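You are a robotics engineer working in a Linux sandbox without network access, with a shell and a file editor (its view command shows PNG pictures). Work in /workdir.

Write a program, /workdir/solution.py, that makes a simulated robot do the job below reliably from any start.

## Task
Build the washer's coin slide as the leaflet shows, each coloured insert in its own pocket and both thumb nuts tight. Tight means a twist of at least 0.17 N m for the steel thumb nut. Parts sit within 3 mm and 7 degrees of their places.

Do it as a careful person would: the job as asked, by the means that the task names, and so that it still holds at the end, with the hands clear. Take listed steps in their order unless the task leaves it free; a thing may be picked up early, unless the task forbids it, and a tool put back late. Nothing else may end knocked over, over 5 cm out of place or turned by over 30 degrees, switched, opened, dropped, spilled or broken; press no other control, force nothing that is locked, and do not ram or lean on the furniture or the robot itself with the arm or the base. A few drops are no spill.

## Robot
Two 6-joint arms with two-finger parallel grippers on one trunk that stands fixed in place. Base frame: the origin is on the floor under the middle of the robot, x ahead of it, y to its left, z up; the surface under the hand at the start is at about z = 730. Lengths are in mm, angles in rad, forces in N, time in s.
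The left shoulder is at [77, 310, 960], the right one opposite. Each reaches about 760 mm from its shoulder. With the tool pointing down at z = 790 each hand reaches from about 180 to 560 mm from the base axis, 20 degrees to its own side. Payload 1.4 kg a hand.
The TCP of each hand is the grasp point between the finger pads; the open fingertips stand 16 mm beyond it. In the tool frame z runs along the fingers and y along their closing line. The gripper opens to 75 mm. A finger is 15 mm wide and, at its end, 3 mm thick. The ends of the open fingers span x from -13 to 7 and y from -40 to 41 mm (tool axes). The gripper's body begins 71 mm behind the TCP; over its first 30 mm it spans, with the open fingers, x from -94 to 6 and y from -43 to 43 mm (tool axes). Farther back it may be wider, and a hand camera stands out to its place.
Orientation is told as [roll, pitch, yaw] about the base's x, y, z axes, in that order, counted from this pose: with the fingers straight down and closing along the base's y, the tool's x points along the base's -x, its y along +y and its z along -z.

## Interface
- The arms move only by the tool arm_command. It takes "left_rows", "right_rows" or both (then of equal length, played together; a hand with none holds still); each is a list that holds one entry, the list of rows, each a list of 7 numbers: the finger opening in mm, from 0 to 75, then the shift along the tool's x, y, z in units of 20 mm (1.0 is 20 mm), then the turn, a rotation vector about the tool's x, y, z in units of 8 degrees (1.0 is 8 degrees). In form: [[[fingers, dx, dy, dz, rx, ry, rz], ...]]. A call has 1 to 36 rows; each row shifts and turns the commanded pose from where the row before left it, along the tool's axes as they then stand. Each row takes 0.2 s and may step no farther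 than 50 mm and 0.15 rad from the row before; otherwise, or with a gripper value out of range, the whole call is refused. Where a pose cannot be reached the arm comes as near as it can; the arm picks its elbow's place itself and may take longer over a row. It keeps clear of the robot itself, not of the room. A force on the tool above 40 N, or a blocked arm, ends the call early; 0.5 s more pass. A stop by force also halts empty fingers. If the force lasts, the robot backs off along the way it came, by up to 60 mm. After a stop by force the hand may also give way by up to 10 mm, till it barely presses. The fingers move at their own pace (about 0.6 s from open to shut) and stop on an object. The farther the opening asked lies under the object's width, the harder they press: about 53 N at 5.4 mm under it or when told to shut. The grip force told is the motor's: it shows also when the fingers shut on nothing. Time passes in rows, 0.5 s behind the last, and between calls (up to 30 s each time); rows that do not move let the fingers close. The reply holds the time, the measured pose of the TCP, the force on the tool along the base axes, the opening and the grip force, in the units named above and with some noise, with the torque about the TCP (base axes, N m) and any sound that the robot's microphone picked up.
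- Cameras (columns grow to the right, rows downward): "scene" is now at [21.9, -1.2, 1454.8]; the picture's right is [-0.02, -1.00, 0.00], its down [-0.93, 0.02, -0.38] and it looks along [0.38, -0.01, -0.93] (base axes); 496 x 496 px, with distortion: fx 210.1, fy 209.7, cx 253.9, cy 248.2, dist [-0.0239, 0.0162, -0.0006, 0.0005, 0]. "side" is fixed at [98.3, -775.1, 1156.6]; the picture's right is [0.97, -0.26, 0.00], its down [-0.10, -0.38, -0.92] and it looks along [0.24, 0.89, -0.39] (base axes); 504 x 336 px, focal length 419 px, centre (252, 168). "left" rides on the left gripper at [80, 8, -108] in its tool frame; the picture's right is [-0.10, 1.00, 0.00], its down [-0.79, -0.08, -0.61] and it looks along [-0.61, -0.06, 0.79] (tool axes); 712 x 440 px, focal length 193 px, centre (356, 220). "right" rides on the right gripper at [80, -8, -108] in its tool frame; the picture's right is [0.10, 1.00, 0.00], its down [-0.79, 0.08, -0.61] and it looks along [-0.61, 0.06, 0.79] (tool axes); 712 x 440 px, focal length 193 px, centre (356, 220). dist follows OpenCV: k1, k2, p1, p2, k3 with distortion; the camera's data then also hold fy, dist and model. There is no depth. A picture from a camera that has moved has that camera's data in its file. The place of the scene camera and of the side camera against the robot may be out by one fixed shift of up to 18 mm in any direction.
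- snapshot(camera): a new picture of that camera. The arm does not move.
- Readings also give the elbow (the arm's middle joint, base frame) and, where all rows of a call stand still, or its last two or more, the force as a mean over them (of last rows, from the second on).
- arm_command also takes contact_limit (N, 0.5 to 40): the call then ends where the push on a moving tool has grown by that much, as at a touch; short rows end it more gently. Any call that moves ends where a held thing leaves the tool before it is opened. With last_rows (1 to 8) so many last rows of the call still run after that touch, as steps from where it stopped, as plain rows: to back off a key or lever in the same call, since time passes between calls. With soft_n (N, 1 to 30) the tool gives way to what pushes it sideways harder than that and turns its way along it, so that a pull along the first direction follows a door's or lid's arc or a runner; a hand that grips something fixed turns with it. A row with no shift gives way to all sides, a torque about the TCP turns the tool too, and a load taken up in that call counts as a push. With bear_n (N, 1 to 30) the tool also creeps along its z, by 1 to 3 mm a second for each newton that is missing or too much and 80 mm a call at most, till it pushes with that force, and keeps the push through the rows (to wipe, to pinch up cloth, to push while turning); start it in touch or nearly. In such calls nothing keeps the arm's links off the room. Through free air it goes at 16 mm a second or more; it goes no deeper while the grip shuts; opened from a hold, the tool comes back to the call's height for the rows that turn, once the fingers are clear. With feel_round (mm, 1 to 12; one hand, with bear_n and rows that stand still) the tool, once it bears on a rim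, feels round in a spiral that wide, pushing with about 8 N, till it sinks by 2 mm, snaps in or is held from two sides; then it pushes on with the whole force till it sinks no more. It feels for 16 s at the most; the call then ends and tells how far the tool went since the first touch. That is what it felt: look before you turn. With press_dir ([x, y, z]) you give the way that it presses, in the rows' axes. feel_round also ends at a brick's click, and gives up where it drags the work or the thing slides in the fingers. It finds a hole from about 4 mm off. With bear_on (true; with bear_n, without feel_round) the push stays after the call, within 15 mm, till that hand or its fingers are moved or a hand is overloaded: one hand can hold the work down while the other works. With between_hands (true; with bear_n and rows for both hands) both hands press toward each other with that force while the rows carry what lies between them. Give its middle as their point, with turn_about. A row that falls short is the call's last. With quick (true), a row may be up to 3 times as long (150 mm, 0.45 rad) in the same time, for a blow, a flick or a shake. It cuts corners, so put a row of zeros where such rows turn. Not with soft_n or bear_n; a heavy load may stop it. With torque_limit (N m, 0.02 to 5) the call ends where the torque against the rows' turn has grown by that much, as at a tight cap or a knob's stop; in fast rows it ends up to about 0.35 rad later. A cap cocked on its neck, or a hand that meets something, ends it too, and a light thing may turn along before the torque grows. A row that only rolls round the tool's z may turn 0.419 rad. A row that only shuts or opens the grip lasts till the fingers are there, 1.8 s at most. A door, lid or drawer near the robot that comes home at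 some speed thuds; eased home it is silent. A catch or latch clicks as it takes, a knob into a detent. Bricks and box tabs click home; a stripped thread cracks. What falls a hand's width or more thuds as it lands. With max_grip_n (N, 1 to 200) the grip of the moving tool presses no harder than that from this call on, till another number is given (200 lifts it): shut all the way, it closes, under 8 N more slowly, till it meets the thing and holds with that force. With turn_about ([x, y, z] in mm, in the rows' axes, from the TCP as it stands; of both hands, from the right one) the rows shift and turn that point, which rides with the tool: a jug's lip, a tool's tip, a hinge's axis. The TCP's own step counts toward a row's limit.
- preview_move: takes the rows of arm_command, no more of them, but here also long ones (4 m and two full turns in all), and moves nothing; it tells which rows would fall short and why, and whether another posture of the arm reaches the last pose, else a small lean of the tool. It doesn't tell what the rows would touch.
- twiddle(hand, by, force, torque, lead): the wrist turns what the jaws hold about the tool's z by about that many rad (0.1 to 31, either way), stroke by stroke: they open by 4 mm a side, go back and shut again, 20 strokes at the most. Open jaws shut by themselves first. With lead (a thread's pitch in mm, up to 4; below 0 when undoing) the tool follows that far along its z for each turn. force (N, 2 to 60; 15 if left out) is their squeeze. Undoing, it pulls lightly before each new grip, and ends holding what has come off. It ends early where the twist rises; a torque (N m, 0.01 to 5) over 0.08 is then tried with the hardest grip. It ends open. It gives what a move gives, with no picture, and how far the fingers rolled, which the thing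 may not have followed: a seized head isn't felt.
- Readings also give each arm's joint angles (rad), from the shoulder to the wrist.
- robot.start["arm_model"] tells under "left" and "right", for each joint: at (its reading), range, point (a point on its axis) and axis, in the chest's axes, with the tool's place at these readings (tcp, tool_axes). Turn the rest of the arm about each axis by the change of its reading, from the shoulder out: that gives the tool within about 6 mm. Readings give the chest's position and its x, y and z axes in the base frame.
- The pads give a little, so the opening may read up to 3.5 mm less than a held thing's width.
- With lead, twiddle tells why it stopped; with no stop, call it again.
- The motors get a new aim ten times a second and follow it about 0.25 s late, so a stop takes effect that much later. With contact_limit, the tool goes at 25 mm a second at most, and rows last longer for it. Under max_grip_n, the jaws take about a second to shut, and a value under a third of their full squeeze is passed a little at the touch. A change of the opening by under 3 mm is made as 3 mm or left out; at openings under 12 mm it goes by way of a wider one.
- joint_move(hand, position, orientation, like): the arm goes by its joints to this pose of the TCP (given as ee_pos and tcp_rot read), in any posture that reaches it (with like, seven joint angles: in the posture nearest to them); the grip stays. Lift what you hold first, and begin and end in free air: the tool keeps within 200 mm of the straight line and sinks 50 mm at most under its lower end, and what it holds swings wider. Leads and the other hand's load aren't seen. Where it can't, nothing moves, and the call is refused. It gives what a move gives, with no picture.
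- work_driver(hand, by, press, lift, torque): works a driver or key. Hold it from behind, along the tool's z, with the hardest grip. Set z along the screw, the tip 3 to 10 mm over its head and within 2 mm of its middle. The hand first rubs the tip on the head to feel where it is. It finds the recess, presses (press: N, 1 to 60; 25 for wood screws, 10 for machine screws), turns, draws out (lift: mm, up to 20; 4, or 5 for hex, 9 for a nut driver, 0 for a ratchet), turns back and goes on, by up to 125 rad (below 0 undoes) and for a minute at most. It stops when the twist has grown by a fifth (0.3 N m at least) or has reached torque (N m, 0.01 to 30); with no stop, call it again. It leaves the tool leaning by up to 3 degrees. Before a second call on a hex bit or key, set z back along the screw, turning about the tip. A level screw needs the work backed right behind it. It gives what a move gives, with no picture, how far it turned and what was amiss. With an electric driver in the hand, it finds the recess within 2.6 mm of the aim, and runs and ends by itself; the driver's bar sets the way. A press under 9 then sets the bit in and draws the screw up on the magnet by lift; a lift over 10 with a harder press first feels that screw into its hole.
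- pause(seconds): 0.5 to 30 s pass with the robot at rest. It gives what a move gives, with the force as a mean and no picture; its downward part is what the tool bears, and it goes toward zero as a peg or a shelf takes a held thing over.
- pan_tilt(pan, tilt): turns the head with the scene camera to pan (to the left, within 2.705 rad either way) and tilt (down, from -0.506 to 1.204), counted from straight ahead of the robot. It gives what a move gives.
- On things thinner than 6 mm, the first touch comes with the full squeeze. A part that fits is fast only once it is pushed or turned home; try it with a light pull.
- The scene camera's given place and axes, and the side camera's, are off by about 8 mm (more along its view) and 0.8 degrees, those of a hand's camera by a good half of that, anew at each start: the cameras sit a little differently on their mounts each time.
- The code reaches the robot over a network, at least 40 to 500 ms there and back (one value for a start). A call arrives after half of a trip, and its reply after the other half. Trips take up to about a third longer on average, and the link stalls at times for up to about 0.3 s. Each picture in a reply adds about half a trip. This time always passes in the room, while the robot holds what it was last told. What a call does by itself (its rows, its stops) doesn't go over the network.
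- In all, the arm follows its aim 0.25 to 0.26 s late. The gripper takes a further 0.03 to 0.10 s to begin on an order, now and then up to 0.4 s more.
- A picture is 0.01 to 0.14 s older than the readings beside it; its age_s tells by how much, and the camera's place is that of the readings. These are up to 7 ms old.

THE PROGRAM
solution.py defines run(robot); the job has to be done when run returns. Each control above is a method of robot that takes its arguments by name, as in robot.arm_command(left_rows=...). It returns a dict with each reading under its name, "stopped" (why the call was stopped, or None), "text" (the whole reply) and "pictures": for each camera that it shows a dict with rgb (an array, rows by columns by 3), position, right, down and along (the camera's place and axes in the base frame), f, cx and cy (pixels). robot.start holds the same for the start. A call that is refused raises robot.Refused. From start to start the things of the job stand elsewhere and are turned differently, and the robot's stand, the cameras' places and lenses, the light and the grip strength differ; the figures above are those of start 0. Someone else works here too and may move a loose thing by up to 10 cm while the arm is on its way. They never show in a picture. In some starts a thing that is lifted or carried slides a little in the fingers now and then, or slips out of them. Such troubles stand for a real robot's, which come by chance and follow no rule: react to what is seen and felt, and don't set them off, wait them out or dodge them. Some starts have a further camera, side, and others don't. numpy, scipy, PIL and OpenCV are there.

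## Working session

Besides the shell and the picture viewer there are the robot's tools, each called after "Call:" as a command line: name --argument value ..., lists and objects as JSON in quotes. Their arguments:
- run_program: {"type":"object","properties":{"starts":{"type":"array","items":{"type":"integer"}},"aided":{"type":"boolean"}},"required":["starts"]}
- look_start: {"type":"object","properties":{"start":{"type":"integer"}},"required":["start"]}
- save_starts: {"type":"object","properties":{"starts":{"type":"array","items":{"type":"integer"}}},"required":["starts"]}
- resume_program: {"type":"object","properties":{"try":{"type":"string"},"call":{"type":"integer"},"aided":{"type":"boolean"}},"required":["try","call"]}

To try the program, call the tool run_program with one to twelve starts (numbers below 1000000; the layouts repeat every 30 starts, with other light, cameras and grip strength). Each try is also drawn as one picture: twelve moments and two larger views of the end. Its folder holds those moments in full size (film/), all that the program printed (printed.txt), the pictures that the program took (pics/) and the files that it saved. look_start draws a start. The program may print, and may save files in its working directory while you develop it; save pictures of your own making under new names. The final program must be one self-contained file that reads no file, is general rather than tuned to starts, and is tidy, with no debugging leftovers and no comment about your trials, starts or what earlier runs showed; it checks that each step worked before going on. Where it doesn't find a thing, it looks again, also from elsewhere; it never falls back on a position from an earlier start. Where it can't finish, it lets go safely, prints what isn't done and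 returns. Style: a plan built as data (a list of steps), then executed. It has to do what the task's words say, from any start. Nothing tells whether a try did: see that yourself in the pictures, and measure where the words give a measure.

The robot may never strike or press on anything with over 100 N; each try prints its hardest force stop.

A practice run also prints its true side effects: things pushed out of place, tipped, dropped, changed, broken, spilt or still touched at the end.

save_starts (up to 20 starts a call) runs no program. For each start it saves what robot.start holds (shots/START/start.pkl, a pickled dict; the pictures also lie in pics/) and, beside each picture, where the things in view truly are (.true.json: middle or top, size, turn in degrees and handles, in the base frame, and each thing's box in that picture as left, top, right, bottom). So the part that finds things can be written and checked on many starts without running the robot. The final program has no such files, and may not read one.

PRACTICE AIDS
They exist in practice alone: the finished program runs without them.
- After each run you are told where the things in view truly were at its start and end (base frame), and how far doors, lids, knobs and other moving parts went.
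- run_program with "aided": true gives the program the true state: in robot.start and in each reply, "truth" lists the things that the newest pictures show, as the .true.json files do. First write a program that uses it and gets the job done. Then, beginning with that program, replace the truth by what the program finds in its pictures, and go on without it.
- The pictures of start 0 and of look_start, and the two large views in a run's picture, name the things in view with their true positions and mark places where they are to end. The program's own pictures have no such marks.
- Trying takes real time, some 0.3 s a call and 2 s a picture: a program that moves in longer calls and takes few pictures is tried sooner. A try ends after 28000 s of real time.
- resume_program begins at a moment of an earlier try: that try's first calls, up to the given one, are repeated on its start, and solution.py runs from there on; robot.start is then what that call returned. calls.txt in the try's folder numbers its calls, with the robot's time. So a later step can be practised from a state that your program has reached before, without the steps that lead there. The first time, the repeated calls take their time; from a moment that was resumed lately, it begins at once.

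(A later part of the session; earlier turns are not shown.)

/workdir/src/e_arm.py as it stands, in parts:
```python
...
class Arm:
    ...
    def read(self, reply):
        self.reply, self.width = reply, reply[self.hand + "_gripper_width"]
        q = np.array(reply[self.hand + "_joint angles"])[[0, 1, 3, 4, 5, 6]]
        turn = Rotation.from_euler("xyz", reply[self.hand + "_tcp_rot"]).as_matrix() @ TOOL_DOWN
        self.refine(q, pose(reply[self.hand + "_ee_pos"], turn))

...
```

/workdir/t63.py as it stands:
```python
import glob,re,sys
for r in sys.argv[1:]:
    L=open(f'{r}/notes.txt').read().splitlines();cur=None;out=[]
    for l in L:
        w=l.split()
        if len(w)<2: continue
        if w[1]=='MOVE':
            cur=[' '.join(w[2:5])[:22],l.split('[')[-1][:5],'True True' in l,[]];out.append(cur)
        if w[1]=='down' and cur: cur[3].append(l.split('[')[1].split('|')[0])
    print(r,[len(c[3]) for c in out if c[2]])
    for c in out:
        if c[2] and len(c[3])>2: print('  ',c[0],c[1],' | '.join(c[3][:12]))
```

```bash
cd /workdir && cat src/i_plan.py src/h_bench.py src/l_run.py
```

```text
# ---------------------------------------------------------------- planning how to hold a part

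PAD = np.array([[x, 0, z] for x, z in product(np.arange(-20, 6, 1.5), np.arange(15.3, -5, -1.5))
                if x > np.interp(-z, -FINGER[:, 0], FINGER[:, 1])])
TIP = 16.0
NARROW_GAP, WIDE_GAP = 3.2, 6.5
REGRASP_COST = 3.0
NUT_OPENING, NUT_SEAT, NUT_PITCH = 37.0, PILLAR_TOP + 6, 1.0


def spun_level(kind, T):
    """A round part's pose, spun about its own axis till its y axis is level."""
    return T @ pose(turn=rz(math.atan2(T[2, 1], T[2, 0]))) if kind.is_round and abs(T[2, 2]) < 0.995 else T


def posture_costs(arm, tools, opening, terrain):
    """How awkward each of the tool poses is for an arm and its camera; infinite where it can't get there."""
    (q, room), (q_above, room_above) = arm.model.reach(tools), arm.model.reach(pose(35 * UP) @ tools)
    room = np.min([room, room_above + 0.03, 1.4 - q[:, 0], 2.97 - q[:, 2]], 0)
    costs, good = np.full(len(tools), np.inf), room > 0.06
    camera = gripper_points(0, arm.hand)[len(gripper_points(0)):]
    good[good] = terrain.depth(tools[good], camera) < 0
    good[good] = ~meets_body(arm.hand, forward(arm.hand, q[good]), opening, BODY_MARGIN + 1)
    costs[good] = (np.maximum(0.4 - room[good], 0) / 0.22) ** 2 + (terrain.depth(tools[good], camera, 1) > -4)
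    costs[good] += 5 * behind_deck(tools[good, :3] @ arm.model.mount[:, 3], tools[good, :3] @ [0, 0, TIP + 10, 1], terrain)
    for poses, margin in product(forward(arm.hand, np.array([q[good], q_above[good]])), (5, 10)):
        costs[good] += meets_body(arm.hand, poses, opening + 4, BODY_MARGIN + margin)
    for failed in arm.failures:
        offsets = inv(failed) @ tools
        costs += 2.0 * (np.linalg.norm(offsets[:, :3, 3], axis=1) < 30) * (np.trace(offsets, axis1=1, axis2=2) > 3.75)
    return costs


def square_grasps(kind):
    """Tool pose in the part's frame, width and cost of each way to hold a part with the pads flat on it."""
    found, depths = {}, [-1.5] * (kind in INSERTS) + [0, 2, 4, 6.5]
    for rank, (axis, block, aims) in enumerate(kind.grips):
        low, high = np.reshape(block, (3, 2)).T
        width, y = high[axis] - low[axis], np.eye(3)[axis]
        body = gripper_points(width + 1)[:, :3]
        for sign, angle, depth, k in product((1, -1), np.arange(48) * 7.5 * DEG, depths, range(len(aims))):
            turn = np.column_stack([sign * np.cross(y, np.roll(y, 1)), sign * y, np.roll(y, 1)]) @ ry(angle)
            G = pose(aims[k] + (depth - TIP) * turn[:, 2], turn)
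            touch = apply(G, PAD)[np.all((apply(G, PAD) > low) & (apply(G, PAD) < high), 1)]
            key = min(np.round(kind.symmetries @ G + 1e-4, 1).reshape(-1, 16).tolist())
            if len(touch) > 11 and not kind.shape.holds(apply(G, body), 1).any():
                lever = np.cross(touch.mean(0) - [kind.balance, 0, 0], y)[2]
                cost = 22 / len(touch) + 0.5 * rank + (0.1 * kind.weight * abs(lever) if kind.weight else 0.15 * k)
                found.setdefault(tuple(key), (G, width, cost + 0.5 * (depth < 3 and kind.is_round)))
    return list(found.values())


def facing(kind, direction):
    """Normal, width and points to aim at, of the pair of faces that lies most nearly across a direction."""
    normals = np.diag(np.sign(direction))
    if kind.is_round:
        normals[1] = unit(direction * [1, 1, 0])
    axis, block, aims = max(kind.grips, key=lambda grip: normals[grip[0]] @ direction)
    return normals[axis], block[2 * axis + 1] - block[2 * axis], aims


def askew_grasps(part):
    """Like square grasps, but the pads meet the part at a slant: good enough to get it out of a corner."""
    found = []
    for turn in Rotation.random(40000, random_state=0).as_matrix():
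        if turn[2, 2] < -0.5 and abs(turn[2, 1]) < 0.55:
            turn = part.T[:3, :3].T @ turn
            normal, _, aims = facing(part.kind, turn[:, 1])
            if normal @ turn[:, 1] > 0.86:
                G = pose(aims[0] + (3 - TIP) * turn[:, 2], turn)
                near = apply(inv(G), part.kind.points)
                width = 2 * math.ceil(np.abs(near[(np.abs(near[:, 0] + 6) < 16) & (near[:, 2] < TIP + 2), 1]).max())
                found.append((G, width, 30 * (1 - normal @ turn[:, 1])))
    return found


class Grasps:
    """A table of ways to hold a part, each with its variants under the part's symmetries."""

    def __init__(self, grasps, symmetries, square=True):
        poses, self.widths, self.costs = (np.array(x) for x in zip(*grasps))
        self.variants, self.square = symmetries[:, None] @ poses, square


@lru_cache(maxsize=None)
def grasps_of(kind):
    return Grasps(square_grasps(kind), kind.symmetries)


class Station:
    """A pose T at which a part is taken or let go of, and the cost of going on from there.

    For each arm and grasp it has the cost, the variant to use and the gap to open beside the part."""

    def __init__(self, grasps, T, arms, terrain, onward=0.0, final=False):
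        self.grasps, self.T, self.arms, self.onward, self.final = grasps, T, arms, onward, final
        variants, widths = grasps.variants.reshape(-1, 4, 4), np.tile(grasps.widths, len(grasps.variants))
        slant, down = variants[:, :3, 1] @ T[2, :3], variants[:, :3, 2] @ -T[2, :3]
        costs, gaps = np.full((len(arms), len(variants)), np.inf, np.float32), np.full(len(variants), NARROW_GAP)
        for width in np.unique(grasps.widths):
            k = np.flatnonzero((widths == width) & (down > 0.2) & (np.abs(slant) < 0.55))
            k = k[terrain.depth(T @ variants[k], gripper_points(width)[::9]) < 0]
            postures = np.array([posture_costs(arm, T @ variants[k], width + 2 * NARROW_GAP, terrain) for arm in arms])
            k, postures = k[postures.min(0) < 14], postures[:, postures.min(0) < 14]
            tools = T @ variants[k]
            tight = np.maximum(*(terrain.depth(tools, gripper_points(width + 2 * gap)) for gap in (0.5, NARROW_GAP)))
            cramped = [terrain.depth(tools, gripper_points(width + 2 * gap), 1) > 0 for gap in (NARROW_GAP, WIDE_GAP)]
            gaps[k] = np.where(cramped[1], NARROW_GAP, WIDE_GAP)
            postures += 1.2 * (1 - down[k]) + 6 * slant[k] ** 2 + 0.35 * (np.sum(cramped, 0) + np.maximum(tight + 2, 0))
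            costs[:, k] = np.where(tight < 0, postures, np.inf)
        costs, gaps = costs.reshape(len(arms), len(grasps.variants), -1), gaps.reshape(len(grasps.variants), -1)
        self.costs, self.variants = costs.min(1), costs.argmin(1)
        self.gaps = np.take_along_axis(gaps, self.variants, 0)

    def tool(self, a, g):
        return self.T @ self.grasps.variants[self.variants[a, g], g]


class Move:
    """One pick and place: which arm, how it holds the part, and where it lets go of it."""

    def __init__(self, part, start, ends):
        totals = start.costs + start.grasps.costs + np.array([end.costs + end.onward for end in ends])
        e, a, g = np.unravel_index(totals.argmin(), totals.shape)
        self.part, self.arm, self.cost, self.final = part, start.arms[a], totals.min(), ends[e].final
        self.grasp, self.width, self.square = inv(part.T) @ start.tool(a, g), start.grasps.widths[g], start.grasps.square
        self.target, self.gaps = ends[e].tool(a, g) @ inv(self.grasp), (start.gaps[a, g], ends[e].gaps[a, g])


def free_places(part, terrain, count):
    """Poses in which a part can be set down on the bare board, well clear of other things."""
    ground = raised(np.array(list(product(np.arange(-205, 90, 17), np.arange(-330, 290, 17)))), 0)
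    kind, places = part.kind, []
    for rest, headings in kind.rests[:3] + [(levelled(kind, part.T)[:3, :3], math.pi)] * (kind in INSERTS):
        for heading in np.arange(16 if headings else 1) * math.pi / 8:
            T = pose(turn=rz(heading) @ rest) @ pose(-kind.middle)
            T[2, 3] -= apply(T, kind.points)[:, 2].min()
            under = cells(apply(T, kind.points[::3]) + ground[:, None])
            free = (terrain.levels[2][under].max(1) < 0.1) & (terrain.supports[under].min(1) > -0.1)
            places += [spun_level(kind, pose(point) @ T) for point in ground[free]]
    return [places[k] for k in RANDOM.permutation(len(places))[:count]]


def plan_move(part, goals, arms, terrain, final=True):
    """The first move of the cheapest way to bring a part to one of the (pose, cost) goals.

    Where no one grasp serves at both ends, the way leads over places on the board."""
    kind, grasps = part.kind, grasps_of(part.kind)
    start = Station(grasps, spun_level(kind, part.T), arms, terrain)
    ends = [Station(grasps, T, arms, terrain, cost, final) for T, cost in goals]
    move = Move(part, start, ends)
    if move.cost <= start.costs.min() + min(end.costs.min() + end.onward for end in ends) + REGRASP_COST:
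        return move
    places = free_places(part, terrain, 300) + [part.T @ turn for turn in kind.lookalikes if kind.weight]
    stops = [Station(grasps, T, arms, terrain, np.inf) for T in places]
    for _ in range(3):
        onward = np.min([end.costs + end.onward for end in ends + stops], 0)
        for stop in stops:
            stop.onward = (stop.costs + grasps.costs + onward).min() + REGRASP_COST
    return Move(part, start, ends + stops)


def plan_escape(part, arms, terrain):
    """A move that only lifts a part out of a corner."""
    start = Station(Grasps(askew_grasps(part), HOME[None], False), part.T, arms, terrain)
    return Move(part, start, [start])


def plan_rest(arm, terrain):
    """The move that sets down what an arm holds."""
    part = arm.held
    grasps = Grasps([(inv(arm.carried()), round(arm.width), 0)], part.kind.symmetries, False)
    start = Station(grasps, part.T, [arm], terrain)
    start.costs[:] = start.variants[:] = 0
    places = [(part.origin, 0 if part.kind.weight else 5)] + [(T, 0) for T in free_places(part, terrain, 150)]
    return Move(part, start, [Station(grasps, pose(lift * UP) @ T, [arm], terrain, cost + lift / 2)
                              for T, cost in places for lift in (0, 6)])


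def plan_strokes(nut, arms, terrain):
    """The arm to turn a nut with, the tool's pose against the nut as each stroke begins, and the stroke's angle.

    The first of the arms is preferred."""
    step, options = 5 * DEG, []
    for (rank, arm), tilt in product(enumerate(arms), np.arange(-0.3, 1.0, 0.15)):
        grasps = np.array([pose(11 * UP, tool_turn(-k * step, tilt)) @ pose([2, 0, -11]) for k in range(72)])
        tools = pose([*nut.T[:2, 3], NUT_SEAT]) @ grasps
        worst = posture_costs(arm, tools, NUT_OPENING, terrain)
        worst += 0.5 * (terrain.depth(tools, gripper_points(NUT_OPENING), 1) > 0)
        worst[terrain.depth(tools, gripper_points(NUT_OPENING)) > 0] = np.inf
        for count in range(1, 41):
            worst = np.maximum(worst, np.roll(worst, -1))
            cost = 40 / count + worst.min() + 0.3 * rank + 0.3 * abs(tilt - 0.2)
            options.append((cost, arm, grasps[worst.argmin()], count * step))
    cost, *best = min(options, key=lambda option: option[0])
    if not np.isfinite(cost):
        raise Unfinished("neither hand has room to turn the thumb nut")
    return best


# ---------------------------------------------------------------- what is known of the bench

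SCATTER = (-260.0, 170.0, -410.0, 380.0)
NEAR_TABLE = (-260.0, 200.0, -560.0, 540.0)
SEARCH_ORDER = [COVER, CARRIER, PLATE, BLUE, GREEN, SPRING, YELLOW, RATCHET, BLACK, ROLLER, NUT]
SURPRISE = np.diag(np.r_[[6.0] * 3, [0.012] * 3] ** 2)
LABEL_OUTLINES = [raised(rectangle(*label[:4]), label[4]) for label in LABELS]
FIXTURE_HEIGHTS = height_map([(FIXTURE, HOME)])
BARE = Terrain(FIXTURE_HEIGHTS)
UNEXPLORED = [(Shape(50.0).box(*SCATTER, 0, 45, edges=()), HOME)]
UNEXPLORED += [(LEAFLET, pose([135, y, TABLE_Z])) for y in (-80, 80)]


def spots(bounds, step, height):
    """A grid of points at a height over the fixture."""
    points = np.array(list(product(np.arange(*bounds[:2], step), np.arange(*bounds[2:], step), [height])), float)
    points[:, 2] += FIXTURE_HEIGHTS[cells(points)]
    return points


LOG = []


def overlap(a, b):
    return any(p.kind.shape.holds(apply(inv(p.T) @ q.T, 0.7 * q.kind.points + 0.3 * q.kind.middle), -1).any()
               for p, q in ((a, b), (b, a)))


class Bench:
    """The arms, the parts and the pictures of them, all in the work frame."""

    def __init__(self, robot, plan):
        self.robot, self.plan = robot, plan
        self.arms = [Arm(robot, hand) for hand in SIDE]
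        self.parts, self.phantoms, self.pictures, self.obstacles = [], [], [], UNEXPLORED
        self.active, self.base, self.printed = None, HOME, []

    def bodies(self, *left_out):
        return [(FIXTURE, HOME)] + [part.body() for part in self.parts if part.resting and part not in left_out]

    def loose(self):
        return [part for part in self.parts if not part.built_in]

    def terrain(self, *left_out):
        deck = (DECK, self.base @ pose([4, 0, 2]))
        return Terrain(height_map(self.bodies(*left_out)[1:] + self.obstacles + [deck], FIXTURE_HEIGHTS))

    def park(self, arm):
        """Takes an arm out to its own side."""
        place = pose([230, 480 * SIDE[arm.hand], 960], tool_turn(0.8 * SIDE[arm.hand]))
        arm.travel(arm.model.base @ place, self.terrain(), 40)
        self.active = None

    def arm_for(self, point):
        return self.arms[int(apply(inv(self.base), point)[1] < 0)]

    def use(self, arm):
        """Only one arm is over the board at a time."""
        if self.active not in (None, arm):
            self.park(self.active)
        self.active = arm

    def find_board(self, data):
        board, agreement = locate_board(Picture(data))
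        self.base = inv(board)
        for arm in self.arms:
            arm.model = Calibration(arm.hand, board)
        return agreement

    def localise(self, arm, picture, caution=2.0):
        """Fits a picture's camera to the fixture, and lets the arm's calibration learn from it."""
        expected, doubt = arm.model.expect(picture.stance)
        robot = [(gripper_shape(picture.opening), inv(arm.model.mount)), (DECK, inv(expected) @ arm.model.base @ pose([8, 0, 0]))]
        picture.mask(robot + ([(arm.held.kind.shape, arm.held.in_view)] if arm.held else []), 4)
        best = 0.3, expected, None
        for handicap, wide in ((0, caution * doubt), (0.08, caution * doubt + SURPRISE)):
            picture.pose = expected
            rough_camera_pose(picture, wide)
            H, b, fit = align_camera(picture, [(FIXTURE, HOME)], self.bodies()[1:], expected, wide)
            best = max(best, (fit - handicap, picture.pose, (H, b)), key=lambda x: x[0])
            if fit > 0.85 * arm.usual_fit:
                break
        (picture.fit, picture.pose, equations), picture.thin_edges = best, None
        picture.mask(robot, 2)
        if equations:
            arm.model.learn(picture, *equations)

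    def tour(self, arm, views):
        self.use(arm)
        terrain, pictures, arm.opening = self.terrain(), [], FULL_OPENING
        for view in views:
            arm.travel(view, terrain, 30)
            pictures.append(arm.snapshot())
        return pictures

    def calibrate(self, arm):
        """Shows the fixture to an arm's camera from several postures."""
        features = np.vstack([spots(PLINTH, 35, 3), spots(BOARD, 110, 3)])
        pictures = []
        for lowest in (165, 190, 150):
            pictures += self.tour(arm, choose_views(arm, self.terrain(), features, None, 5, lowest))
            twist, H, _ = locate_fingers(pictures, CAMERA_MOUNT[arm.hand], FULL_OPENING)
            for _ in range(3):
                arm.model = Calibration(arm.hand, arm.model.board, (twist, H))
                for k in RANDOM.permutation(len(pictures)):
                    self.localise(arm, pictures[k], 3.0)
                fits = np.sort([picture.fit for picture in pictures])
                if fits[len(fits) // 4] > 0.45:
                    arm.usual_fit = np.median(fits)
                    return pictures
        raise Unfinished("the %s hand's camera did not recognise the housing" % arm.hand)

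    def undone(self, steps):
        return [step for step in steps if not any(part.built_in is step for part in self.parts)]

    def seats(self, kind):
        return [T for step in self.undone(self.plan) if step.kind is kind for T in step.seats(self.parts)]

    def missing(self):
        missing = sorted((step.kind for step in self.plan), key=SEARCH_ORDER.index)
        for part in self.parts:
            missing.remove(part.kind)
        return missing

    def admit(self, found, least):
        """Takes the best of the found parts for those that are missing."""
        for part in sorted(found, key=lambda p: -p.fit):
            doubted = sum(kind is part.kind and np.linalg.norm(point - part.middle()) < 10 for kind, point in self.phantoms)
            clash = any(overlap(part, other) for other in self.loose())
            if part.kind in self.missing() and part.fit > least + 0.1 * doubted and not clash:
                self.parts.append(part)

    def discover(self, bounds, pictures, hints):
        """Searches a region of the pictures for the parts that are missing, more thoroughly the second time."""
        found = []
        for printed, reach, spare in ((self.printed + LABEL_OUTLINES, 16, 7), (self.printed, 23, 16)):
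            wanted, clues = self.missing(), None
            for kind in dict.fromkeys(wanted):
                terrain = self.terrain()
                clues = clues or Clues(pictures, bounds, self.bodies(), printed, terrain)
                places = [point for other, point in hints if other is kind] + list(clues.places(kind, terrain))
                for k, point in enumerate(places[:wanted.count(kind) + spare]):
                    closeup = Closeup(kind, best_pictures(pictures, point, terrain, 6), point,
                                      reach * max(1, kind.radius / 40), self.bodies(), terrain, self.seats(kind))
                    part = closeup.search()
                    if part.fit > 0.1:
                        found.append(closeup.either_way(part))
                    LOG.append((kind, point, k, part))
                    self.admit([p for p in found if p.kind is kind], max(0.42 - 0.025 * k, 0.3))
                    if kind not in self.missing():
                        break
                if kind.weight:
                    clues = None
            self.admit(found, 0.25)
        self.admit(found, 0.15)

    def survey(self, arm, points, known, count, lowest):
        """New pictures of the points, from places that add to the known pictures."""
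        pictures = self.tour(arm, choose_views(arm, self.terrain(), points, known, count, lowest))
        for picture in pictures:
            self.localise(arm, picture)
        return pictures

    def balance_colours(self, arm, pictures):
        """Colours are judged against the board's wood, as the same camera shows it."""
        points = spots(BOARD, 12, 0)
        points = points[~inside(points, PLINTH, -10)]
        arm.wood += np.median(np.vstack([p.tints(p.project(points)[p.shows(p.project(points))]) for p in pictures]), 0)

    def explore(self):
        """Finds the board, calibrates the arms and looks for the parts."""
        self.find_board(self.robot.start["pictures"]["scene"])
        for arm in self.arms:
            self.park(arm)
        self.find_board(self.robot.snapshot(camera="scene")["pictures"]["scene"])
        for arm in self.arms:
            pictures, points = self.calibrate(arm), spots(SCATTER, 30, 12)
            points = points[points[:, 1] * SIDE[arm.hand] > -60]
            pictures += self.survey(arm, points, self.pictures + pictures, 7, 105)
            for picture in pictures:
                self.localise(arm, picture)
            self.balance_colours(arm, pictures)
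            self.pictures += pictures
        self.base = pose(sum(arm.model.errors[:3] for arm in self.arms) * [1 / 3, 1 / 2, 0]) @ self.base
        leaflet = locate_leaflet(self.pictures)
        self.obstacles = [(LEAFLET, leaflet)]
        self.printed += [apply(leaflet, LEAFLET.solids[0][1]), raised(rectangle(-600, TABLE[0], -900, 900), TABLE_Z)]
        self.discover(SCATTER, self.pictures, [(PLATE, np.r_[HOLDER, 21])])
        for part in self.parts:
            standing = part.T[2, 2] > 0.99 and part.middle()[2] > 6
            part.certain = part.fit > 0.33 and (standing or not part.kind.lookalikes)

    def audit(self, pictures):
        """Forgets the loose parts that new pictures show to be gone."""
        for part in self.loose():
            near = [p for p in pictures if np.linalg.norm(p.pose[:3, 3] - part.middle()) < 240]
            closeup = Closeup(part.kind, best_pictures(near, part.middle(), BARE, 4), part.middle(), 8,
                              self.bodies(part), BARE, [])
            if sum(outline.share for outline in closeup.outlines(part.T)) > 0.8:
                if closeup.align(part.T, doubts(np.eye(3), [1] * 3, [1 / part.kind.radius] * 3)).fit < 0.35 * part.fit:
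                    note("gone", part.kind.name, part.middle())
                    self.parts.remove(part)

    def search_region(self, bounds):
        """Looks at a region afresh, for the parts that are missing."""
        points, pictures = spots(bounds, 25, 12), []
        sides, lowest = apply(inv(self.base), points)[:, 1], 88 + 0.4 * max(kind.radius for kind in self.missing())
        for arm in sorted(self.arms, key=lambda arm: arm is not self.active):
            own = points[sides * SIDE[arm.hand] > -60]
            if (sides * SIDE[arm.hand] > 0).mean() > 0.25:
                pictures += self.survey(arm, own, pictures, 3 + len(own) // 60, lowest)
        self.audit(pictures)
        seats = [(kind, apply(T, kind.middle)) for kind in set(self.missing()) for T in self.seats(kind)]
        self.discover(bounds, pictures, [(kind, point) for kind, point in seats if inside(point, bounds)])
        note("searched", np.array(bounds), [k.name for k in self.missing()])


def run(robot):
    builder = Builder(robot, PLAN)
    try:
        builder.explore()
        builder.complete(INNER_STEPS)
        builder.complete(OUTER_STEPS)
    except (Unfinished, robot.Refused) as trouble:
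        print("Stopped:", trouble)
    finally:
        builder.stand_clear()
    undone = [step.kind.name for step in builder.undone(PLAN)]
    print("Not done: " + ", ".join(undone) if undone else "The coin slide is built and both nuts are tight.")
```

```bash
cd /workdir && for r in runs/02[3-8]_*; do n=$(grep -n "MOVE price plate" $r/notes.txt 2>/dev/null| head -1 | cut -d: -f1); if [ -n "$n" ]; then echo "== $r"; tail -n +$n $r/notes.txt | grep "MOVE\|refit price\|SLID\|down\|seated\|MISHAP" | head -12 | cut -c1-130; fi; done
```

```text
== runs/023_start31
1143 MOVE price plate left [-122 -290 21] True True 1.28 5.00 [-0.61 0.00 -0.79] [-0.61 -0.00 -0.79]
1146 refit price plate 0.39 [0.15 -0.38 0.06] #502(0.76) T[0 0 -0.1] tilt0
1152 refit price plate 0.47 [0.48 0.21 -0.09] #503(0.77) T[-0 0 -0.0] tilt0
1155 refit price plate 0.46 [0.12 0.19 0.08] #504(0.77) T[-0 -0 -0.1] tilt0
1158 refit price plate 0.46 [-0.13 0.18 0.00] #505(0.79) T[-0 -0 -0.1] tilt0
1161 refit price plate 0.46 [0.04 -0.16 0.08] #506(0.78) T[-0 -0 -0.2] tilt0
1163 MISHAP the fingers did not get down beside the price plate
1173 MOVE price plate right [-122 -290 21] True True 1.38 43.00 [-0.71 -0.00 -0.71] [-0.71 0.00 -0.71]
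1176 refit price plate 0.61 [0.40 -0.03 -0.02] #511(0.72) T[-0 0 -0.0] tilt0
1181 refit price plate 0.56 [0.25 -0.05 -0.38] #512(0.72) T[-0 0 0.3] tilt0
1183 refit price plate 0.62 [-0.08 -0.09 -0.04] #513(0.70) T[-0 0 0.4] tilt0
1195 down [0.7 1.4 8.9|0.3 -0.4 0.1]
== runs/023_start35
798 MOVE price plate left [-122 -290 21] True True 1.42 5.00 [-0.71 0.00 -0.71] [-0.71 -0.00 -0.71]
801 refit price plate 0.40 [0.09 -0.56 0.09] #284(0.73) T[0 0 -0.1] tilt0
804 refit price plate 0.47 [0.05 0.04 0.13] #285(0.75) T[0 0 -0.2] tilt0
813 down [-0.4 -0.3 4.3|0.0 0.6 1.3]
815 seated [0.2 0.2 0.3|-0.4 0.0 -0.3]
818 refit price plate 0.44 [0.10 0.02 0.14] #291(0.60) T[2 -1 -0.6] tilt0
824 refit price plate 0.52 [0.16 -0.53 -0.03] #293(0.63) #294(0.72) #295(0.71) T[2 -1 -0.5] tilt0
== runs/024_start18
1937 MOVE price plate right [-122 -290 21] True True 0.61 43.00 [-0.26 0.00 -0.97] [-0.26 -0.00 -0.97]
1940 refit price plate 0.41 [-3.99 -1.07 -0.30] #625(0.47) T[6 1 0.3] tilt8
1943 refit price plate 0.32 [0.71 0.45 -0.07] #626(0.45) T[5 0 0.4] tilt8
1946 refit price plate 0.35 [0.30 -0.03 -0.50] #627(0.46) T[5 0 0.9] tilt8
1948 refit price plate 0.36 [0.40 0.02 -0.27] #628(0.46) T[5 0 1.1] tilt8
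1950 refit price plate 0.36 [0.27 0.02 -0.19] #629(0.46) T[4 0 1.3] tilt8
1978 down [-4.9 2.1 1.2|0.5 0.2 0.2]
1999 down [-4.6 1.5 1.4|0.3 -0.2 0.8]
2020 down [-5.9 1.2 1.4|0.4 -0.1 0.4]
2038 SLID [-0.8 0.1 -0.9|0.0 5.1 -0.1]
2043 down [-5.7 2.1 2.5|0.9 0.1 0.6]
2066 down [-7.2 -0.2 9.2|0.4 0.2 1.2]
== runs/024_start22
760 MOVE price plate left [-122 -290 21] True True 1.63 5.00 [-0.79 -0.00 -0.61] [-0.79 0.00 -0.61]
764 refit price plate 0.50 [-0.12 -0.40 0.11] #300(0.76) T[0 0 -0.1] tilt0
770 refit price plate 0.38 [0.13 -0.19 -0.04] #301(0.74) T[0 1 -0.1] tilt0
788 down [0.4 0.8 6.8|-0.3 0.5 1.4]
790 seated [-1.1 0.8 0.4|0.3 -0.1 -0.1]
793 refit price plate 0.41 [0.88 -0.23 -0.40] #310(0.52) T[2 -1 -0.1] tilt0
799 refit price plate 0.54 [0.57 -0.38 -0.16] #312(0.68) #313(0.74) #314(0.65) T[1 -1 0.1] tilt0
== runs/024_start24
991 MOVE price plate right [-122 -290 21] True True 1.01 43.00 [-0.61 -0.00 -0.79] [-0.61 0.00 -0.79]
994 refit price plate 0.56 [0.29 -0.25 -0.10] #371(0.69) T[-0 0 0.0] tilt0
998 refit price plate 0.53 [0.34 -0.05 0.03] #372(0.67) T[-0 0 0.0] tilt0
1011 down [-1.0 0.2 6.0|0.6 -0.2 0.5]
1013 seated [-1.0 0.0 0.3|-0.3 0.4 0.1]
1016 refit price plate 0.42 [0.76 0.07 -0.65] #379(0.61) T[-0 -1 0.2] tilt0
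1022 refit price plate 0.57 [-0.75 0.01 0.64] #381(0.71) #382(0.55) #383(0.63) T[1 -1 -0.5] tilt0
== runs/026_start16
694 MOVE price plate left [-122 -290 21] True True 1.43 5.00 [-0.71 -0.00 -0.71] [-0.71 0.00 -0.71]
697 refit price plate 0.40 [0.09 -0.27 0.05] #273(0.76) T[0 0 -0.1] tilt0
700 refit price plate 0.39 [0.06 0.11 0.08] #274(0.76) T[0 0 -0.2] tilt0
703 refit price plate 0.45 [-0.05 0.02 0.07] #275(0.75) T[0 0 -0.3] tilt0
720 down [0.5 0.1 4.8|-0.2 -0.1 0.1]
722 seated [-0.1 0.2 0.3|0.5 -0.0 -0.2]
725 refit price plate 0.38 [-0.11 0.20 0.13] #283(0.57) T[-2 1 -0.4] tilt0
731 refit price plate 0.52 [-0.16 -0.29 0.04] #285(0.76) #286(0.71) #287(0.76) T[-2 1 -0.4] tilt0
== runs/026_start18
745 MOVE price plate right [-122 -290 21] True True 0.68 43.00 [-0.13 -0.00 -0.99] [-0.13 -0.00 -0.99]
748 refit price plate 0.51 [0.12 -0.44 0.01] #306(0.50) T[-0 0 -0.0] tilt0
752 refit price plate 0.40 [0.07 0.08 0.03] #307(0.50) T[-0 0 -0.1] tilt0
763 down [-0.4 -0.1 5.7|0.4 -0.1 -0.0]
765 seated [-0.3 -0.5 -0.4|-0.0 0.1 -0.0]
768 refit price plate 0.51 [-0.71 0.90 0.65] #314(0.57) T[1 -1 -0.6] tilt0
775 refit price plate 0.57 [-0.51 -0.26 -0.18] #316(0.54) #317(0.76) #318(0.64) T[1 -1 -0.5] tilt0
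== runs/026_start28
763 MOVE price plate left [-122 -290 21] True True 0.63 43.00 [-0.13 0.00 -0.99] [-0.13 0.00 -0.99]
766 refit price plate 0.47 [3.76 -1.19 0.49] #310(0.67) T[-1 -0 -0.5] tilt7
769 refit price plate 0.49 [-0.66 0.04 0.25] #311(0.66) T[-1 -0 -0.8] tilt7
774 SLID [-0.9 -0.1 -0.4|0.0 3.6 -0.0]
786 down [1.2 -0.7 -0.3|-0.1 -1.5 0.0]
792 down [0.5 -0.3 -0.3|0.0 -1.5 0.7]
800 down [-0.8 0.6 -0.3|0.1 -1.5 0.3]
823 down [-0.7 0.3 6.7|-0.0 -1.7 0.4]
825 seated [-1.5 0.7 -0.6|0.2 0.2 -0.1]
828 refit price plate 0.38 [0.35 -0.59 0.29] #331(0.71) T[1 -0 -0.5] tilt0
834 refit price plate 0.54 [-0.03 -0.19 -0.12] #333(0.72) #334(0.72) #335(0.77) T[1 -0 -0.4] tilt0
== runs/027_start39
848 MOVE price plate right [-122 -290 21] True True 0.61 43.00 [-0.26 0.00 -0.97] [-0.26 0.00 -0.97]
851 refit price plate 0.26 [-0.12 0.55 0.10] #347(0.52) T[-2 -1 -0.1] tilt9
854 refit price plate 0.33 [-0.53 0.03 0.25] #348(0.52) T[-1 -1 -0.4] tilt9
859 SLID [-0.7 -0.1 -0.4|-0.1 -10.0 0.1]
875 SLID [-1.1 -0.0 1.3|0.0 -0.2 -0.1]
875 down [1.4 1.6 1.4|0.2 0.5 0.2] [-0.23 -0.19 0.00]
898 down [2.0 1.0 1.0|-0.3 0.6 -0.1] [-1.07 -1.16 -0.00]
921 down [-4.6 -3.4 0.7|0.0 0.6 -0.4] [-2.28 -1.75 -0.00]
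929 down [0.1 0.3 1.4|1.0 -1.1 0.2] [0.46 0.31 -0.00]
952 down [1.2 0.9 1.4|2.0 -2.1 -0.4] [0.41 0.14 -0.00]
975 down [-0.9 -0.0 -9.3|2.0 -1.7 -0.2] [0.26 0.14 -0.00]
977 seated [1.6 1.7 -0.8|0.4 -1.0 -0.2]
== runs/027_start42
621 MOVE price plate right [-122 -290 21] True True 0.97 5.00 [-0.38 -0.00 -0.92] [-0.38 0.00 -0.92]
624 refit price plate 0.57 [0.00 0.22 0.01] #255(0.74) T[0 -0 -0.0] tilt0
627 refit price plate 0.61 [0.02 -0.07 -0.05] #256(0.70) T[0 -0 0.0] tilt0
629 refit price plate 0.59 [-0.01 -0.11 0.02] #257(0.71) T[0 -0 -0.0] tilt0
641 down [-0.2 -1.3 -6.7|-0.8 0.3 0.1] [-0.19 -0.23 0.00]
643 seated [-0.5 -0.9 0.2|-0.1 0.4 0.1]
646 refit price plate 0.61 [0.31 0.01 -0.02] #264(0.63) T[-0 0 -0.8] tilt0
653 refit price plate 0.51 [0.30 0.44 -0.27] #266(0.67) #267(0.73) #268(0.58) T[-1 0 -0.5] tilt0
== runs/027_start56
784 MOVE price plate right [-122 -290 21] True True 0.97 5.00 [-0.50 -0.00 -0.87] [-0.50 -0.00 -0.87]
787 refit price plate 0.59 [0.04 0.11 0.02] #314(0.73) T[0 -0 -0.1] tilt0
790 refit price plate 0.63 [-0.08 -0.02 0.01] #315(0.74) T[0 -0 -0.1] tilt0
802 down [-0.1 -0.9 -3.7|-0.6 -0.1 0.5] [-0.22 -0.21 0.00]
804 seated [-0.6 -0.6 0.0|-0.0 -0.5 -0.0]
807 refit price plate 0.58 [0.39 0.29 0.20] #322(0.60) T[1 -0 -0.4] tilt0
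814 refit price plate 0.57 [-0.46 -0.59 -0.20] #324(0.68) #325(0.82) #326(0.71) T[1 0 -0.2] tilt0
== runs/028_start33
824 MOVE price plate right [-122 -290 21] True True 1.02 43.00 [-0.61 -0.00 -0.79] [-0.61 0.00 -0.79]
827 refit price plate 0.36 [-0.70 -0.83 0.17] #326(0.61) T[-1 -1 -0.2] tilt9
831 refit price plate 0.42 [-0.30 -0.01 0.17] #327(0.59) T[-1 -1 -0.3] tilt9
834 refit price plate 0.37 [-0.20 -0.11 -0.18] #328(0.59) T[-1 -0 -0.2] tilt9
847 SLID [2.8 0.1 -1.6|0.1 8.5 0.1]
851 SLID [0.2 0.1 -1.8|0.0 2.5 0.0]
860 down [-0.3 0.4 -4.3|0.2 2.7 -0.4] [-0.24 -0.18 0.00]
862 seated [-7.6 -5.4 -13.0|-1.1 2.1 0.0]
865 refit price plate 0.01 [-0.54 -0.97 0.90] #338(0.57) T[-35 5 -24.2] tilt90
900 MISHAP there is no way to take the price plate
960 MOVE price plate right [-36 44 55] False True 6.88 43.00 [-0.71 -0.00 -0.71] [0.71 0.00 -0.71]
964 refit price plate 0.74 [-0.56 -0.24 0.07] #395(0.51) T[1 -0 -0.7] tilt90
== runs/028_start36
740 MOVE price plate right [-122 -290 21] True True 1.21 43.00 [-0.71 -0.00 -0.71] [-0.71 0.00 -0.71]
744 refit price plate 0.61 [0.57 -0.22 -0.13] #295(0.71) T[-0 0 0.1] tilt0
747 refit price plate 0.60 [0.20 -0.14 -0.20] #296(0.67) T[-0 0 0.3] tilt0
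749 refit price plate 0.59 [0.14 -0.03 -0.08] #297(0.67) T[-0 0 0.4] tilt0
754 SLID [0.8 -0.1 -3.3|-0.0 -3.5 0.0]
762 down [0.6 0.0 -8.2|-0.2 0.2 -0.9] [-0.25 -0.16 0.00]
764 seated [-1.8 -0.7 -0.2|-0.4 0.3 -0.1]
767 refit price plate 0.32 [-0.28 0.45 0.37] #304(0.55) T[-0 1 -0.5] tilt0
774 refit price plate 0.40 [0.45 -0.36 -0.45] #306(0.65) #307(0.59) #308(0.67) T[-1 1 -0.0] tilt0
== runs/028_start40
729 MOVE price plate left [-122 -290 21] True True 1.36 5.00 [-0.71 0.00 -0.71] [-0.71 0.00 -0.71]
733 refit price plate 0.48 [0.08 -0.16 0.05] #298(0.75) T[0 -0 -0.1] tilt0
737 refit price plate 0.43 [-0.08 0.05 0.16] #299(0.74) T[0 -0 -0.2] tilt0
750 down [-0.7 0.1 -7.4|0.1 0.5 -0.4] [-0.29 0.09 0.00]
752 seated [-0.5 -0.7 -0.7|-0.1 0.3 -0.0]
755 refit price plate 0.44 [0.23 0.10 0.29] #306(0.60) T[-2 1 -0.3] tilt0
761 refit price plate 0.53 [0.54 -0.11 -0.27] #308(0.70) #309(0.73) #310(0.77) T[-2 1 0.0] tilt0
== runs/028_start43
979 MOVE price plate right [-122 -290 21] True True 1.18 43.00 [-0.71 -0.00 -0.71] [-0.71 -0.00 -0.71]
982 refit price plate 0.54 [0.70 -0.18 -0.08] #386(0.66) T[-0 0 0.0] tilt0
986 refit price plate 0.56 [0.41 -0.09 -0.35] #387(0.63) T[-1 0 0.4] tilt0
988 refit price plate 0.57 [0.06 -0.07 -0.10] #388(0.63) T[-1 0 0.5] tilt0
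1001 down [-0.1 -0.6 -4.8|0.1 0.4 -0.2] [-0.24 -0.18 0.00]
1003 seated [-0.8 0.0 0.8|0.1 0.4 -0.0]
1006 refit price plate 0.46 [0.75 0.01 -0.14] #395(0.55) T[-0 -2 -0.1] tilt0
1012 refit price plate 0.53 [-0.92 0.20 0.38] #397(0.63) #398(0.74) #399(0.58) T[1 -2 -0.5] tilt0
== runs/028_start60
1052 MOVE price plate right [-122 -290 21] True True 1.15 5.00 [-0.61 0.00 -0.79] [-0.61 -0.00 -0.79]
1056 refit price plate 0.32 [-3.72 -0.10 0.13] #389(0.67) T[2 1 -0.2] tilt9
1059 refit price plate 0.31 [0.21 -0.00 -0.01] #390(0.68) T[2 1 -0.1] tilt9
1080 down [0.1 0.2 -5.6|-0.1 0.1 0.2] [-0.20 -0.23 0.00]
1082 seated [-1.1 -1.3 -0.2|-0.2 0.2 -0.0]
1085 refit price plate 0.49 [1.03 0.44 0.83] #399(0.57) T[-1 1 -0.9] tilt0
1092 refit price plate 0.55 [0.72 -0.46 -0.66] #401(0.72) #402(0.74) #403(0.74) T[-2 1 -0.2] tilt0
== runs/028_start67
661 MOVE price plate right [-122 -290 21] True True 1.15 5.00 [-0.61 -0.00 -0.79] [-0.61 -0.00 -0.79]
665 refit price plate 0.53 [-0.15 0.21 0.03] #274(0.71) T[0 -0 -0.1] tilt0
668 refit price plate 0.51 [0.13 -0.02 0.04] #275(0.70) T[0 -0 -0.1] tilt0
677 down [-1.2 -0.1 -8.7|-0.5 0.4 0.4] [-0.21 -0.22 0.00]
679 seated [0.2 -0.8 -0.6|-0.3 0.2 -0.0]
682 refit price plate 0.53 [-0.49 0.20 0.55] #281(0.60) T[0 -2 -0.6] tilt0
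689 refit price plate 0.51 [0.41 -0.55 -0.06] #283(0.69) #284(0.70) #285(0.72) T[-0 -1 -0.5] tilt0
```

```bash
cd /workdir && cat > t80.py <<'E'
import re,glob,sys
for f in sorted(glob.glob('runs/02[4-9]_*/notes.txt')+glob.glob('runs/03*/notes.txt')):
    L=open(f).read().split('\n');mv=None
    for i,l in enumerate(L):
        if ' MOVE ' in l: mv=l
        if ' REST ' in l: mv='0 REST'
        m=re.match(r'(\d+) seated \[(\S+) (\S+) (\S+)\|',l)
        if m and abs(float(m[4]))>2.5:
            nx=[x for x in L[i+1:i+6] if 'refit' in x][:1]
            print(f.split('/')[1],m[1],' '.join(mv.split()[1:4]),'True True' in mv,l.split('seated')[1],'||',nx[0].split('refit')[1][-52:] if nx else '')
E
python t80.py; python t63.py runs/028_* | tail -20
```

```text
024_start18 1207 MOVE blue insert True  [-1.4 -0.0 -2.9|0.0 -0.2 -0.1] || 0.43 [0.53 0.58 -0.41] #393(0.47) T[6 -1 -0.4] tilt0
024_start18 1456 MOVE yellow insert True  [-9.3 -1.8 -7.0|-0.9 1.8 0.8] || .51 [4.88 -0.01 6.71] #471(0.38) T[8 -0 1.4] tilt180
024_start28 461 MOVE green insert True  [-0.2 -0.2 -4.1|-0.3 0.3 -0.2] ||  0.50 [-0.12 0.01 0.37] #187(0.73) T[1 -0 0.1] tilt0
026_start16 447 MOVE blue insert True  [-2.6 1.7 -4.1|0.1 0.6 0.1] || 0.43 [0.04 -0.59 -0.03] #175(0.66) T[-0 0 0.4] tilt0
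026_start16 500 MOVE yellow insert True  [-1.1 0.0 -3.4|0.3 -1.5 -0.0] || 0.52 [0.20 -0.27 -0.24] #195(0.64) T[-1 0 0.6] tilt0
026_start28 239 MOVE coin carrier True  [-1.2 2.1 -9.7|0.1 1.0 0.2] || r 0.56 [0.93 -2.51 3.43] #94(0.71) T[0 -1 1.8] tilt4
027_start42 311 MOVE return spring True  [-1.2 1.2 -3.5|-0.0 0.4 -0.0] || .37 [0.24 -0.57 0.51] #135(0.46) T[-1 -0 -0.0] tilt0
027_start42 335 MOVE return spring True  [-1.2 1.8 -3.4|0.6 0.3 -0.0] || 36 [-0.10 -0.44 0.57] #144(0.48) T[-1 -0 -0.1] tilt0
027_start42 435 MOVE blue insert True  [0.8 -1.1 -4.0|-0.2 -0.1 -0.2] ||  0.61 [0.59 0.54 0.85] #181(0.73) T[-1 0 -0.5] tilt0
028_start33 650 REST False  [-2.3 -1.2 -4.3|-0.3 0.5 -0.0] || nsert 0.32 [-11 -4 -4] #258(0.61) T[3 1 -5.3] tilt90
028_start33 862 MOVE price plate True  [-7.6 -5.4 -13.0|-1.1 2.1 0.0] ||  [-0.54 -0.97 0.90] #338(0.57) T[-35 5 -24.2] tilt90
028_start40 81 MOVE guide roller True  [-0.8 0.2 -11.6|0.3 -0.2 -0.2] ||  0.39 [0.58 -0.04 -0.01] #39(0.59) T[-2 1 0.0] tilt0
028_start40 373 MOVE return spring True  [-3.8 0.0 -5.1|0.1 0.9 -0.2] || 17 [-0.01 -0.07 0.41] #157(0.50) T[-2 0 0.1] tilt180
028_start40 467 MOVE yellow insert True  [-0.7 -0.4 -4.7|0.1 -3.1 0.1] ||  0.54 [0.41 0.63 0.83] #196(0.67) T[-1 1 -0.5] tilt0
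028_start43 767 MOVE green insert True  [-1.5 -0.6 -3.6|-0.1 0.3 0.0] || 0.37 [-0.19 0.00 0.21] #302(0.63) T[2 -1 -0.1] tilt0
028_start60 278 MOVE return spring True  [-1.4 0.3 -2.7|0.3 0.5 -0.0] ||  0.40 [0.24 -0.31 0.35] #114(0.58) T[-1 1 0.1] tilt6
   thumb nut right -0.38 0.4 0.4 -1.0 | 0.2 0.4 -1.3 | -0.3 -0.2 -5.6
runs/028_start36 [1, 3, 3, 1, 4, 3, 3, 2, 1, 1, 1, 1, 1, 2, 0, 1, 2, 1, 1]
   guide roller left -0.71 1.6 -0.8 -1.4 | 0.9 -1.0 -0.5 | 1.7 0.1 -5.2
   guide roller left -0.50 1.4 -0.8 -0.2 | 1.2 -0.7 -0.7 | -0.3 -0.2 -6.6
   coin carrier right -0.38 -0.8 0.2 -1.1 | 1.3 0.7 -0.5 | -0.3 0.4 -3.9 | -0.8 0.0 -5.7
   ratchet bar left -0.71 0.1 0.0 -1.3 | 0.9 -0.5 0.5 | -0.7 0.4 -7.4
   return spring left -0.61 2.6 -0.6 -3.4 | 2.9 -1.0 -0.6 | 0.1 -4.0 -4.6
runs/028_start40 [1, 1, 1, 0, 1, 2, 0, 1, 3, 2, 1, 1, 2, 1, 1, 1, 1, 2, 1, 1]
   return spring left -0.50 0.4 -0.4 -3.3 | 1.2 -0.0 -3.0 | 1.1 -0.1 -7.2
runs/028_start43 [13, 1, 12, 1, 1, 0, 4, 1, 3, 2, 2, 1, 1, 1, 1, 2, 2, 4, 1, 1]
   guide roller left -0.61 1.2 -0.8 -2.8 | 1.0 -0.3 -1.7 | 0.9 -0.3 -1.7 | 0.7 -0.1 -1.3 | 0.2 -0.2 -1.0 | 0.8 -0.1 -1.5 | -0.3 1.1 0.5 | -1.4 0.5 0.6 | -0.1 -0.4 0.7 | 1.2 0.5 -0.2 | 0.5 0.5 -0.4 | -0.7 -0.4 -0.2
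   guide roller right -0.61 -1.0 -0.4 0.4 | -0.7 -0.5 0.6 | -0.8 -0.6 0.4 | -0.5 -0.3 0.9 | 3.9 2.0 2.7 | -0.7 -0.2 0.8 | 2.2 2.1 2.6 | -1.0 -0.1 0.8 | 2.4 0.3 2.6 | -1.1 -0.4 0.3 | -0.7 0.9 0.9 | -1.8 -0.4 -8.5
   coin carrier right -0.38 -0.1 1.0 -0.4 | -0.7 2.0 -0.5 | -0.7 -1.1 -6.8 | -0.2 -0.0 -5.9
   return spring left -0.37 1.6 0.5 -5.0 | 2.8 -2.9 -0.5 | -1.3 1.1 -8.6
   thumb nut right -0.61 0.7 0.5 0.1 | -0.5 -0.1 -1.2 | 1.0 0.7 0.6 | -0.6 -0.6 -5.2
runs/028_start60 [1, 1, 1, 1, 2, 1, 0, 2, 14, 2, 1, 1, 1, 0, 0, 1, 1, 1, 1, 1, 1, 1]
   return spring left -0.13 -0.1 0.2 -4.2 | 0.1 0.3 8.8 | 1.7 -0.3 8.4 | 1.8 -0.8 8.5 | 0.9 -0.7 8.3 | 0.2 -0.1 8.4 | 0.6 0.2 8.9 | 0.2 1.3 8.8 | -0.3 0.1 8.9 | -0.4 -0.3 8.9 | 0.3 0.4 9.0 | 0.4 0.9 9.0
runs/028_start67 [1, 1, 1, 1, 2, 1, 2, 6, 1, 1, 1, 1, 2, 1, 3, 1, 1, 1, 1]
   return spring left -0.13 -1.5 1.0 0.7 | -0.8 0.3 0.7 | -0.7 0.4 0.7 | -0.2 0.3 0.6 | 0.1 -0.2 -6.9 | -0.7 -0.2 -7.2
   black insert right -0.87 0.9 0.0 -1.3 | 3.0 2.9 -0.1 | -0.9 -0.6 -4.4
```

```bash
cd /workdir && sed -n 612,672p runs/028_start33/notes.txt | grep -v "  track" | cut -c1-150; n=$(grep -n "slid too far" runs/028_start67/notes.txt | cut -d: -f1); sed -n $((n-45)),$((n+2))p runs/028_start67/notes.txt | cut -c1-150
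```

```text
596 MOVE black insert right [-8 -335 14] True True 0.59 26.00 [-0.26 0.00 -0.97] [-0.26 0.00 -0.97]
600 refit black insert 0.49 [0.15 0.22 -0.13] #236(0.57) T[0 -0 -0.4] tilt0
600 over [-3.0 -1.4 0.3|-0.1 0.0 -1.8]
603 refit black insert 0.51 [0.06 0.14 -0.14] #237(0.52) T[0 -0 -0.3] tilt0
603 at [0.4 -0.0 -0.8|-0.2 -0.3 0.6]
604 width 25.20 26.00 32.00
605 closed 0.34 [-0.02 0.10 -0.14] [0.00 -0.00 0.00] #238(0.54) T[-0 0 -0.3] tilt0
606 lifted [2.0 0.1 0.2|0.1 -0.3 -0.0]
608 hold 0.34 #239(0.64) T[0 -0 -0.3] tilt1
608 arrive [2.7 -1.3 1.3|0.0 -0.3 1.6]
610 hold 0.33 #240(0.62) T[1 0 -1.8] tilt0
610 SLID [-1.3 -0.1 0.1|-0.1 10.7 0.0]
610 hover [3.7 -0.7 -2.4|-0.1 -10.6 -0.2]
614 hold 0.23 #241(0.58) T[1 0 -2.2] tilt11
614 hover [0.7 0.0 0.4|-0.3 -0.0 0.1]
616 hold 0.24 #242(0.59) T[2 0 -2.3] tilt11
616 hover [0.3 0.4 0.3|-0.4 0.1 0.8]
618 hold 0.24 #243(0.58) T[1 0 -2.2] tilt11
618 down [1.3 0.6 1.6|0.4 -0.4 0.2] [-0.28 -0.12 0.00]
620 hold 0.25 #244(0.59) T[1 0 -2.3] tilt11
620 hover [0.2 0.2 1.3|-0.1 -0.0 -0.2]
622 hold 0.29 #245(0.58) T[2 -0 -1.3] tilt11
622 down [-1.6 -0.9 0.9|0.0 0.2 0.2] [-0.87 -0.41 -0.00]
624 hold 0.24 #246(0.58) T[2 1 -1.7] tilt11
624 hover [1.1 0.6 1.9|-0.1 -0.1 -0.2]
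628 hold 0.24 #247(0.59) T[1 0 -1.9] tilt11
628 hover [0.7 0.1 0.7|-0.3 0.0 0.2]
631 hold 0.30 #248(0.59) T[1 0 -1.8] tilt11
631 hover [-0.2 0.1 -1.3|-0.4 0.3 0.3]
633 hold 0.29 #249(0.58) T[1 -0 -2.0] tilt11
633 down [1.1 0.3 1.4|0.4 -0.4 -0.3] [-0.14 -0.02 -0.00]
635 hold 0.26 #250(0.59) T[1 0 -1.8] tilt11
635 hover [-2.0 -1.0 -4.1|-0.7 0.7 0.8]
637 hold 0.26 #251(0.59) T[2 -0 -2.1] tilt11
637 hover [-0.4 -0.1 -0.5|-0.3 0.2 -0.4]
639 hold 0.27 #252(0.59) T[2 1 -2.0] tilt11
639 down [0.7 0.4 1.4|0.3 -0.3 0.3] [-0.61 -0.14 -0.00]
641 hold 0.47 #253(0.59) T[3 0 -5.0] tilt12
641 SLID [-1.4 -0.1 2.6|-0.0 4.2 0.1]
641 MISHAP the black insert slid too far in the fingers
642 REST 0.16 [-137 -160 0]
644 hold 0.40 #254(0.61) T[4 1 -4.2] tilt16
644 arrive [-3.4 -1.4 -2.7|-0.2 1.0 -0.8]
435 hold 0.42 #182(0.71) T[-0 -1 -0.1] tilt1
435 arrive [4.0 -3.5 2.4|-0.0 -0.3 0.2]
437   track 0.45 0.52 [-0.3 -0.0 1.1|-0.0 5.4 0.0]
437 hold 0.45 #183(0.71) T[-0 -0 0.0] tilt1
437 hover [-1.0 -1.4 -4.4|-0.2 0.3 -0.1]
440   track 0.48 0.54 [0.3 0.0 0.5|0.0 5.6 -0.0]
440 hold 0.48 #184(0.71) T[0 -1 -0.2] tilt1
440 hover [-0.5 0.2 -0.7|0.3 0.1 0.1]
442   track 0.49 0.59 [-1.9 -0.2 0.6|-0.0 12.3 -0.1]
442 hold 0.49 #185(0.71) T[-0 -0 -0.3] tilt1
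442 down [0.9 0.1 -0.2|-0.3 -0.1 -0.1] [-0.23 -0.19 0.00]
444   track 0.47 0.51 [-0.6 -0.0 0.6|0.0 -0.1 -0.0]
444 hold 0.47 #186(0.70) T[-0 -1 0.6] tilt1
444 hover [-0.5 0.2 -1.8|0.2 0.1 0.1]
446   track 0.46 0.47 [-0.0 0.1 0.4|0.0 -1.7 -0.0]
446 hold 0.46 #187(0.70) T[-0 -0 -0.2] tilt1
446 down [-0.4 0.0 -3.4|-0.4 0.4 -0.1] [-0.63 -0.23 0.00]
448   track 0.44 0.53 [0.1 -0.0 -0.5|-0.0 10.6 -0.0]
448 hold 0.44 #188(0.71) T[0 -0 0.6] tilt1
448 seated [-0.2 -0.3 -0.8|0.0 0.0 -0.2]
451   track 0.51 0.51 [0.4 0.3 0.6|0.1 0.0 -0.1]
451 refit yellow insert 0.51 [0.28 0.32 0.69] #189(0.71) T[-1 -0 -0.3] tilt0
451 placed [0.3 0.3 0.7|0.0 0.0 -0.1]
451 TIME yellow insert 999 92 791
451 MOVE black insert right [105 -327 13] True True 0.59 26.00 [-0.26 -0.00 -0.97] [-0.26 0.00 -0.97]
454   track 0.63 0.63 [-0.3 0.4 -0.1|0.0 -0.2 -0.2]
454 refit black insert 0.63 [-0.24 0.29 -0.02] #190(0.77) T[0 -0 -0.5] tilt0
454 over [-3.4 0.3 0.1|-0.2 0.7 -2.0]
457   track 0.65 0.65 [-0.0 -0.1 -0.1|-0.5 0.1 0.2]
457 refit black insert 0.65 [0.02 -0.15 -0.03] #191(0.75) T[0 -0 -0.4] tilt0
457 at [0.5 -0.6 -0.5|-0.3 0.0 -0.2]
458 width 25.20 26.00 33.60
459 closed 0.46 [-0.01 0.06 0.19] [0.00 0.00 0.00] #192(0.75) T[-0 0 -0.4] tilt0
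460 lifted [-0.3 0.1 -1.5|0.0 0.0 -0.0]
462   track 0.15 0.39 [-0.8 -0.0 -1.2|0.1 1.4 -0.0]
462 hold 0.39 #193(0.73) T[1 -0 -0.4] tilt1
462 SLID [-0.8 -0.0 -1.2|0.1 1.4 -0.0]
462 arrive [-0.8 -2.6 0.2|-0.4 -1.1 1.6]
464   track 0.19 0.31 [0.5 -0.0 1.4|-0.1 6.0 0.0]
464 hold 0.23 #194(0.73) T[0 -0 -1.5] tilt3
464 SLID [0.7 0.0 1.3|-0.0 -1.4 0.0]
464 hover [-3.4 -2.6 -3.9|-0.3 1.8 -0.3]
468   track 0.27 0.50 [0.5 -0.1 -0.5|-0.0 19.5 -0.1]
468 hold 0.50 #195(0.72) T[-0 0 -1.0] tilt2
468 SLID [0.5 -0.1 -0.5|-0.0 19.5 -0.1]
468 MISHAP the black insert slid too far in the fingers
469 REST 0.22 [-120 10 0]
471   track 0.18 0.40 [-0.3 0.2 -1.8|0.6 0.6 0.0]
```

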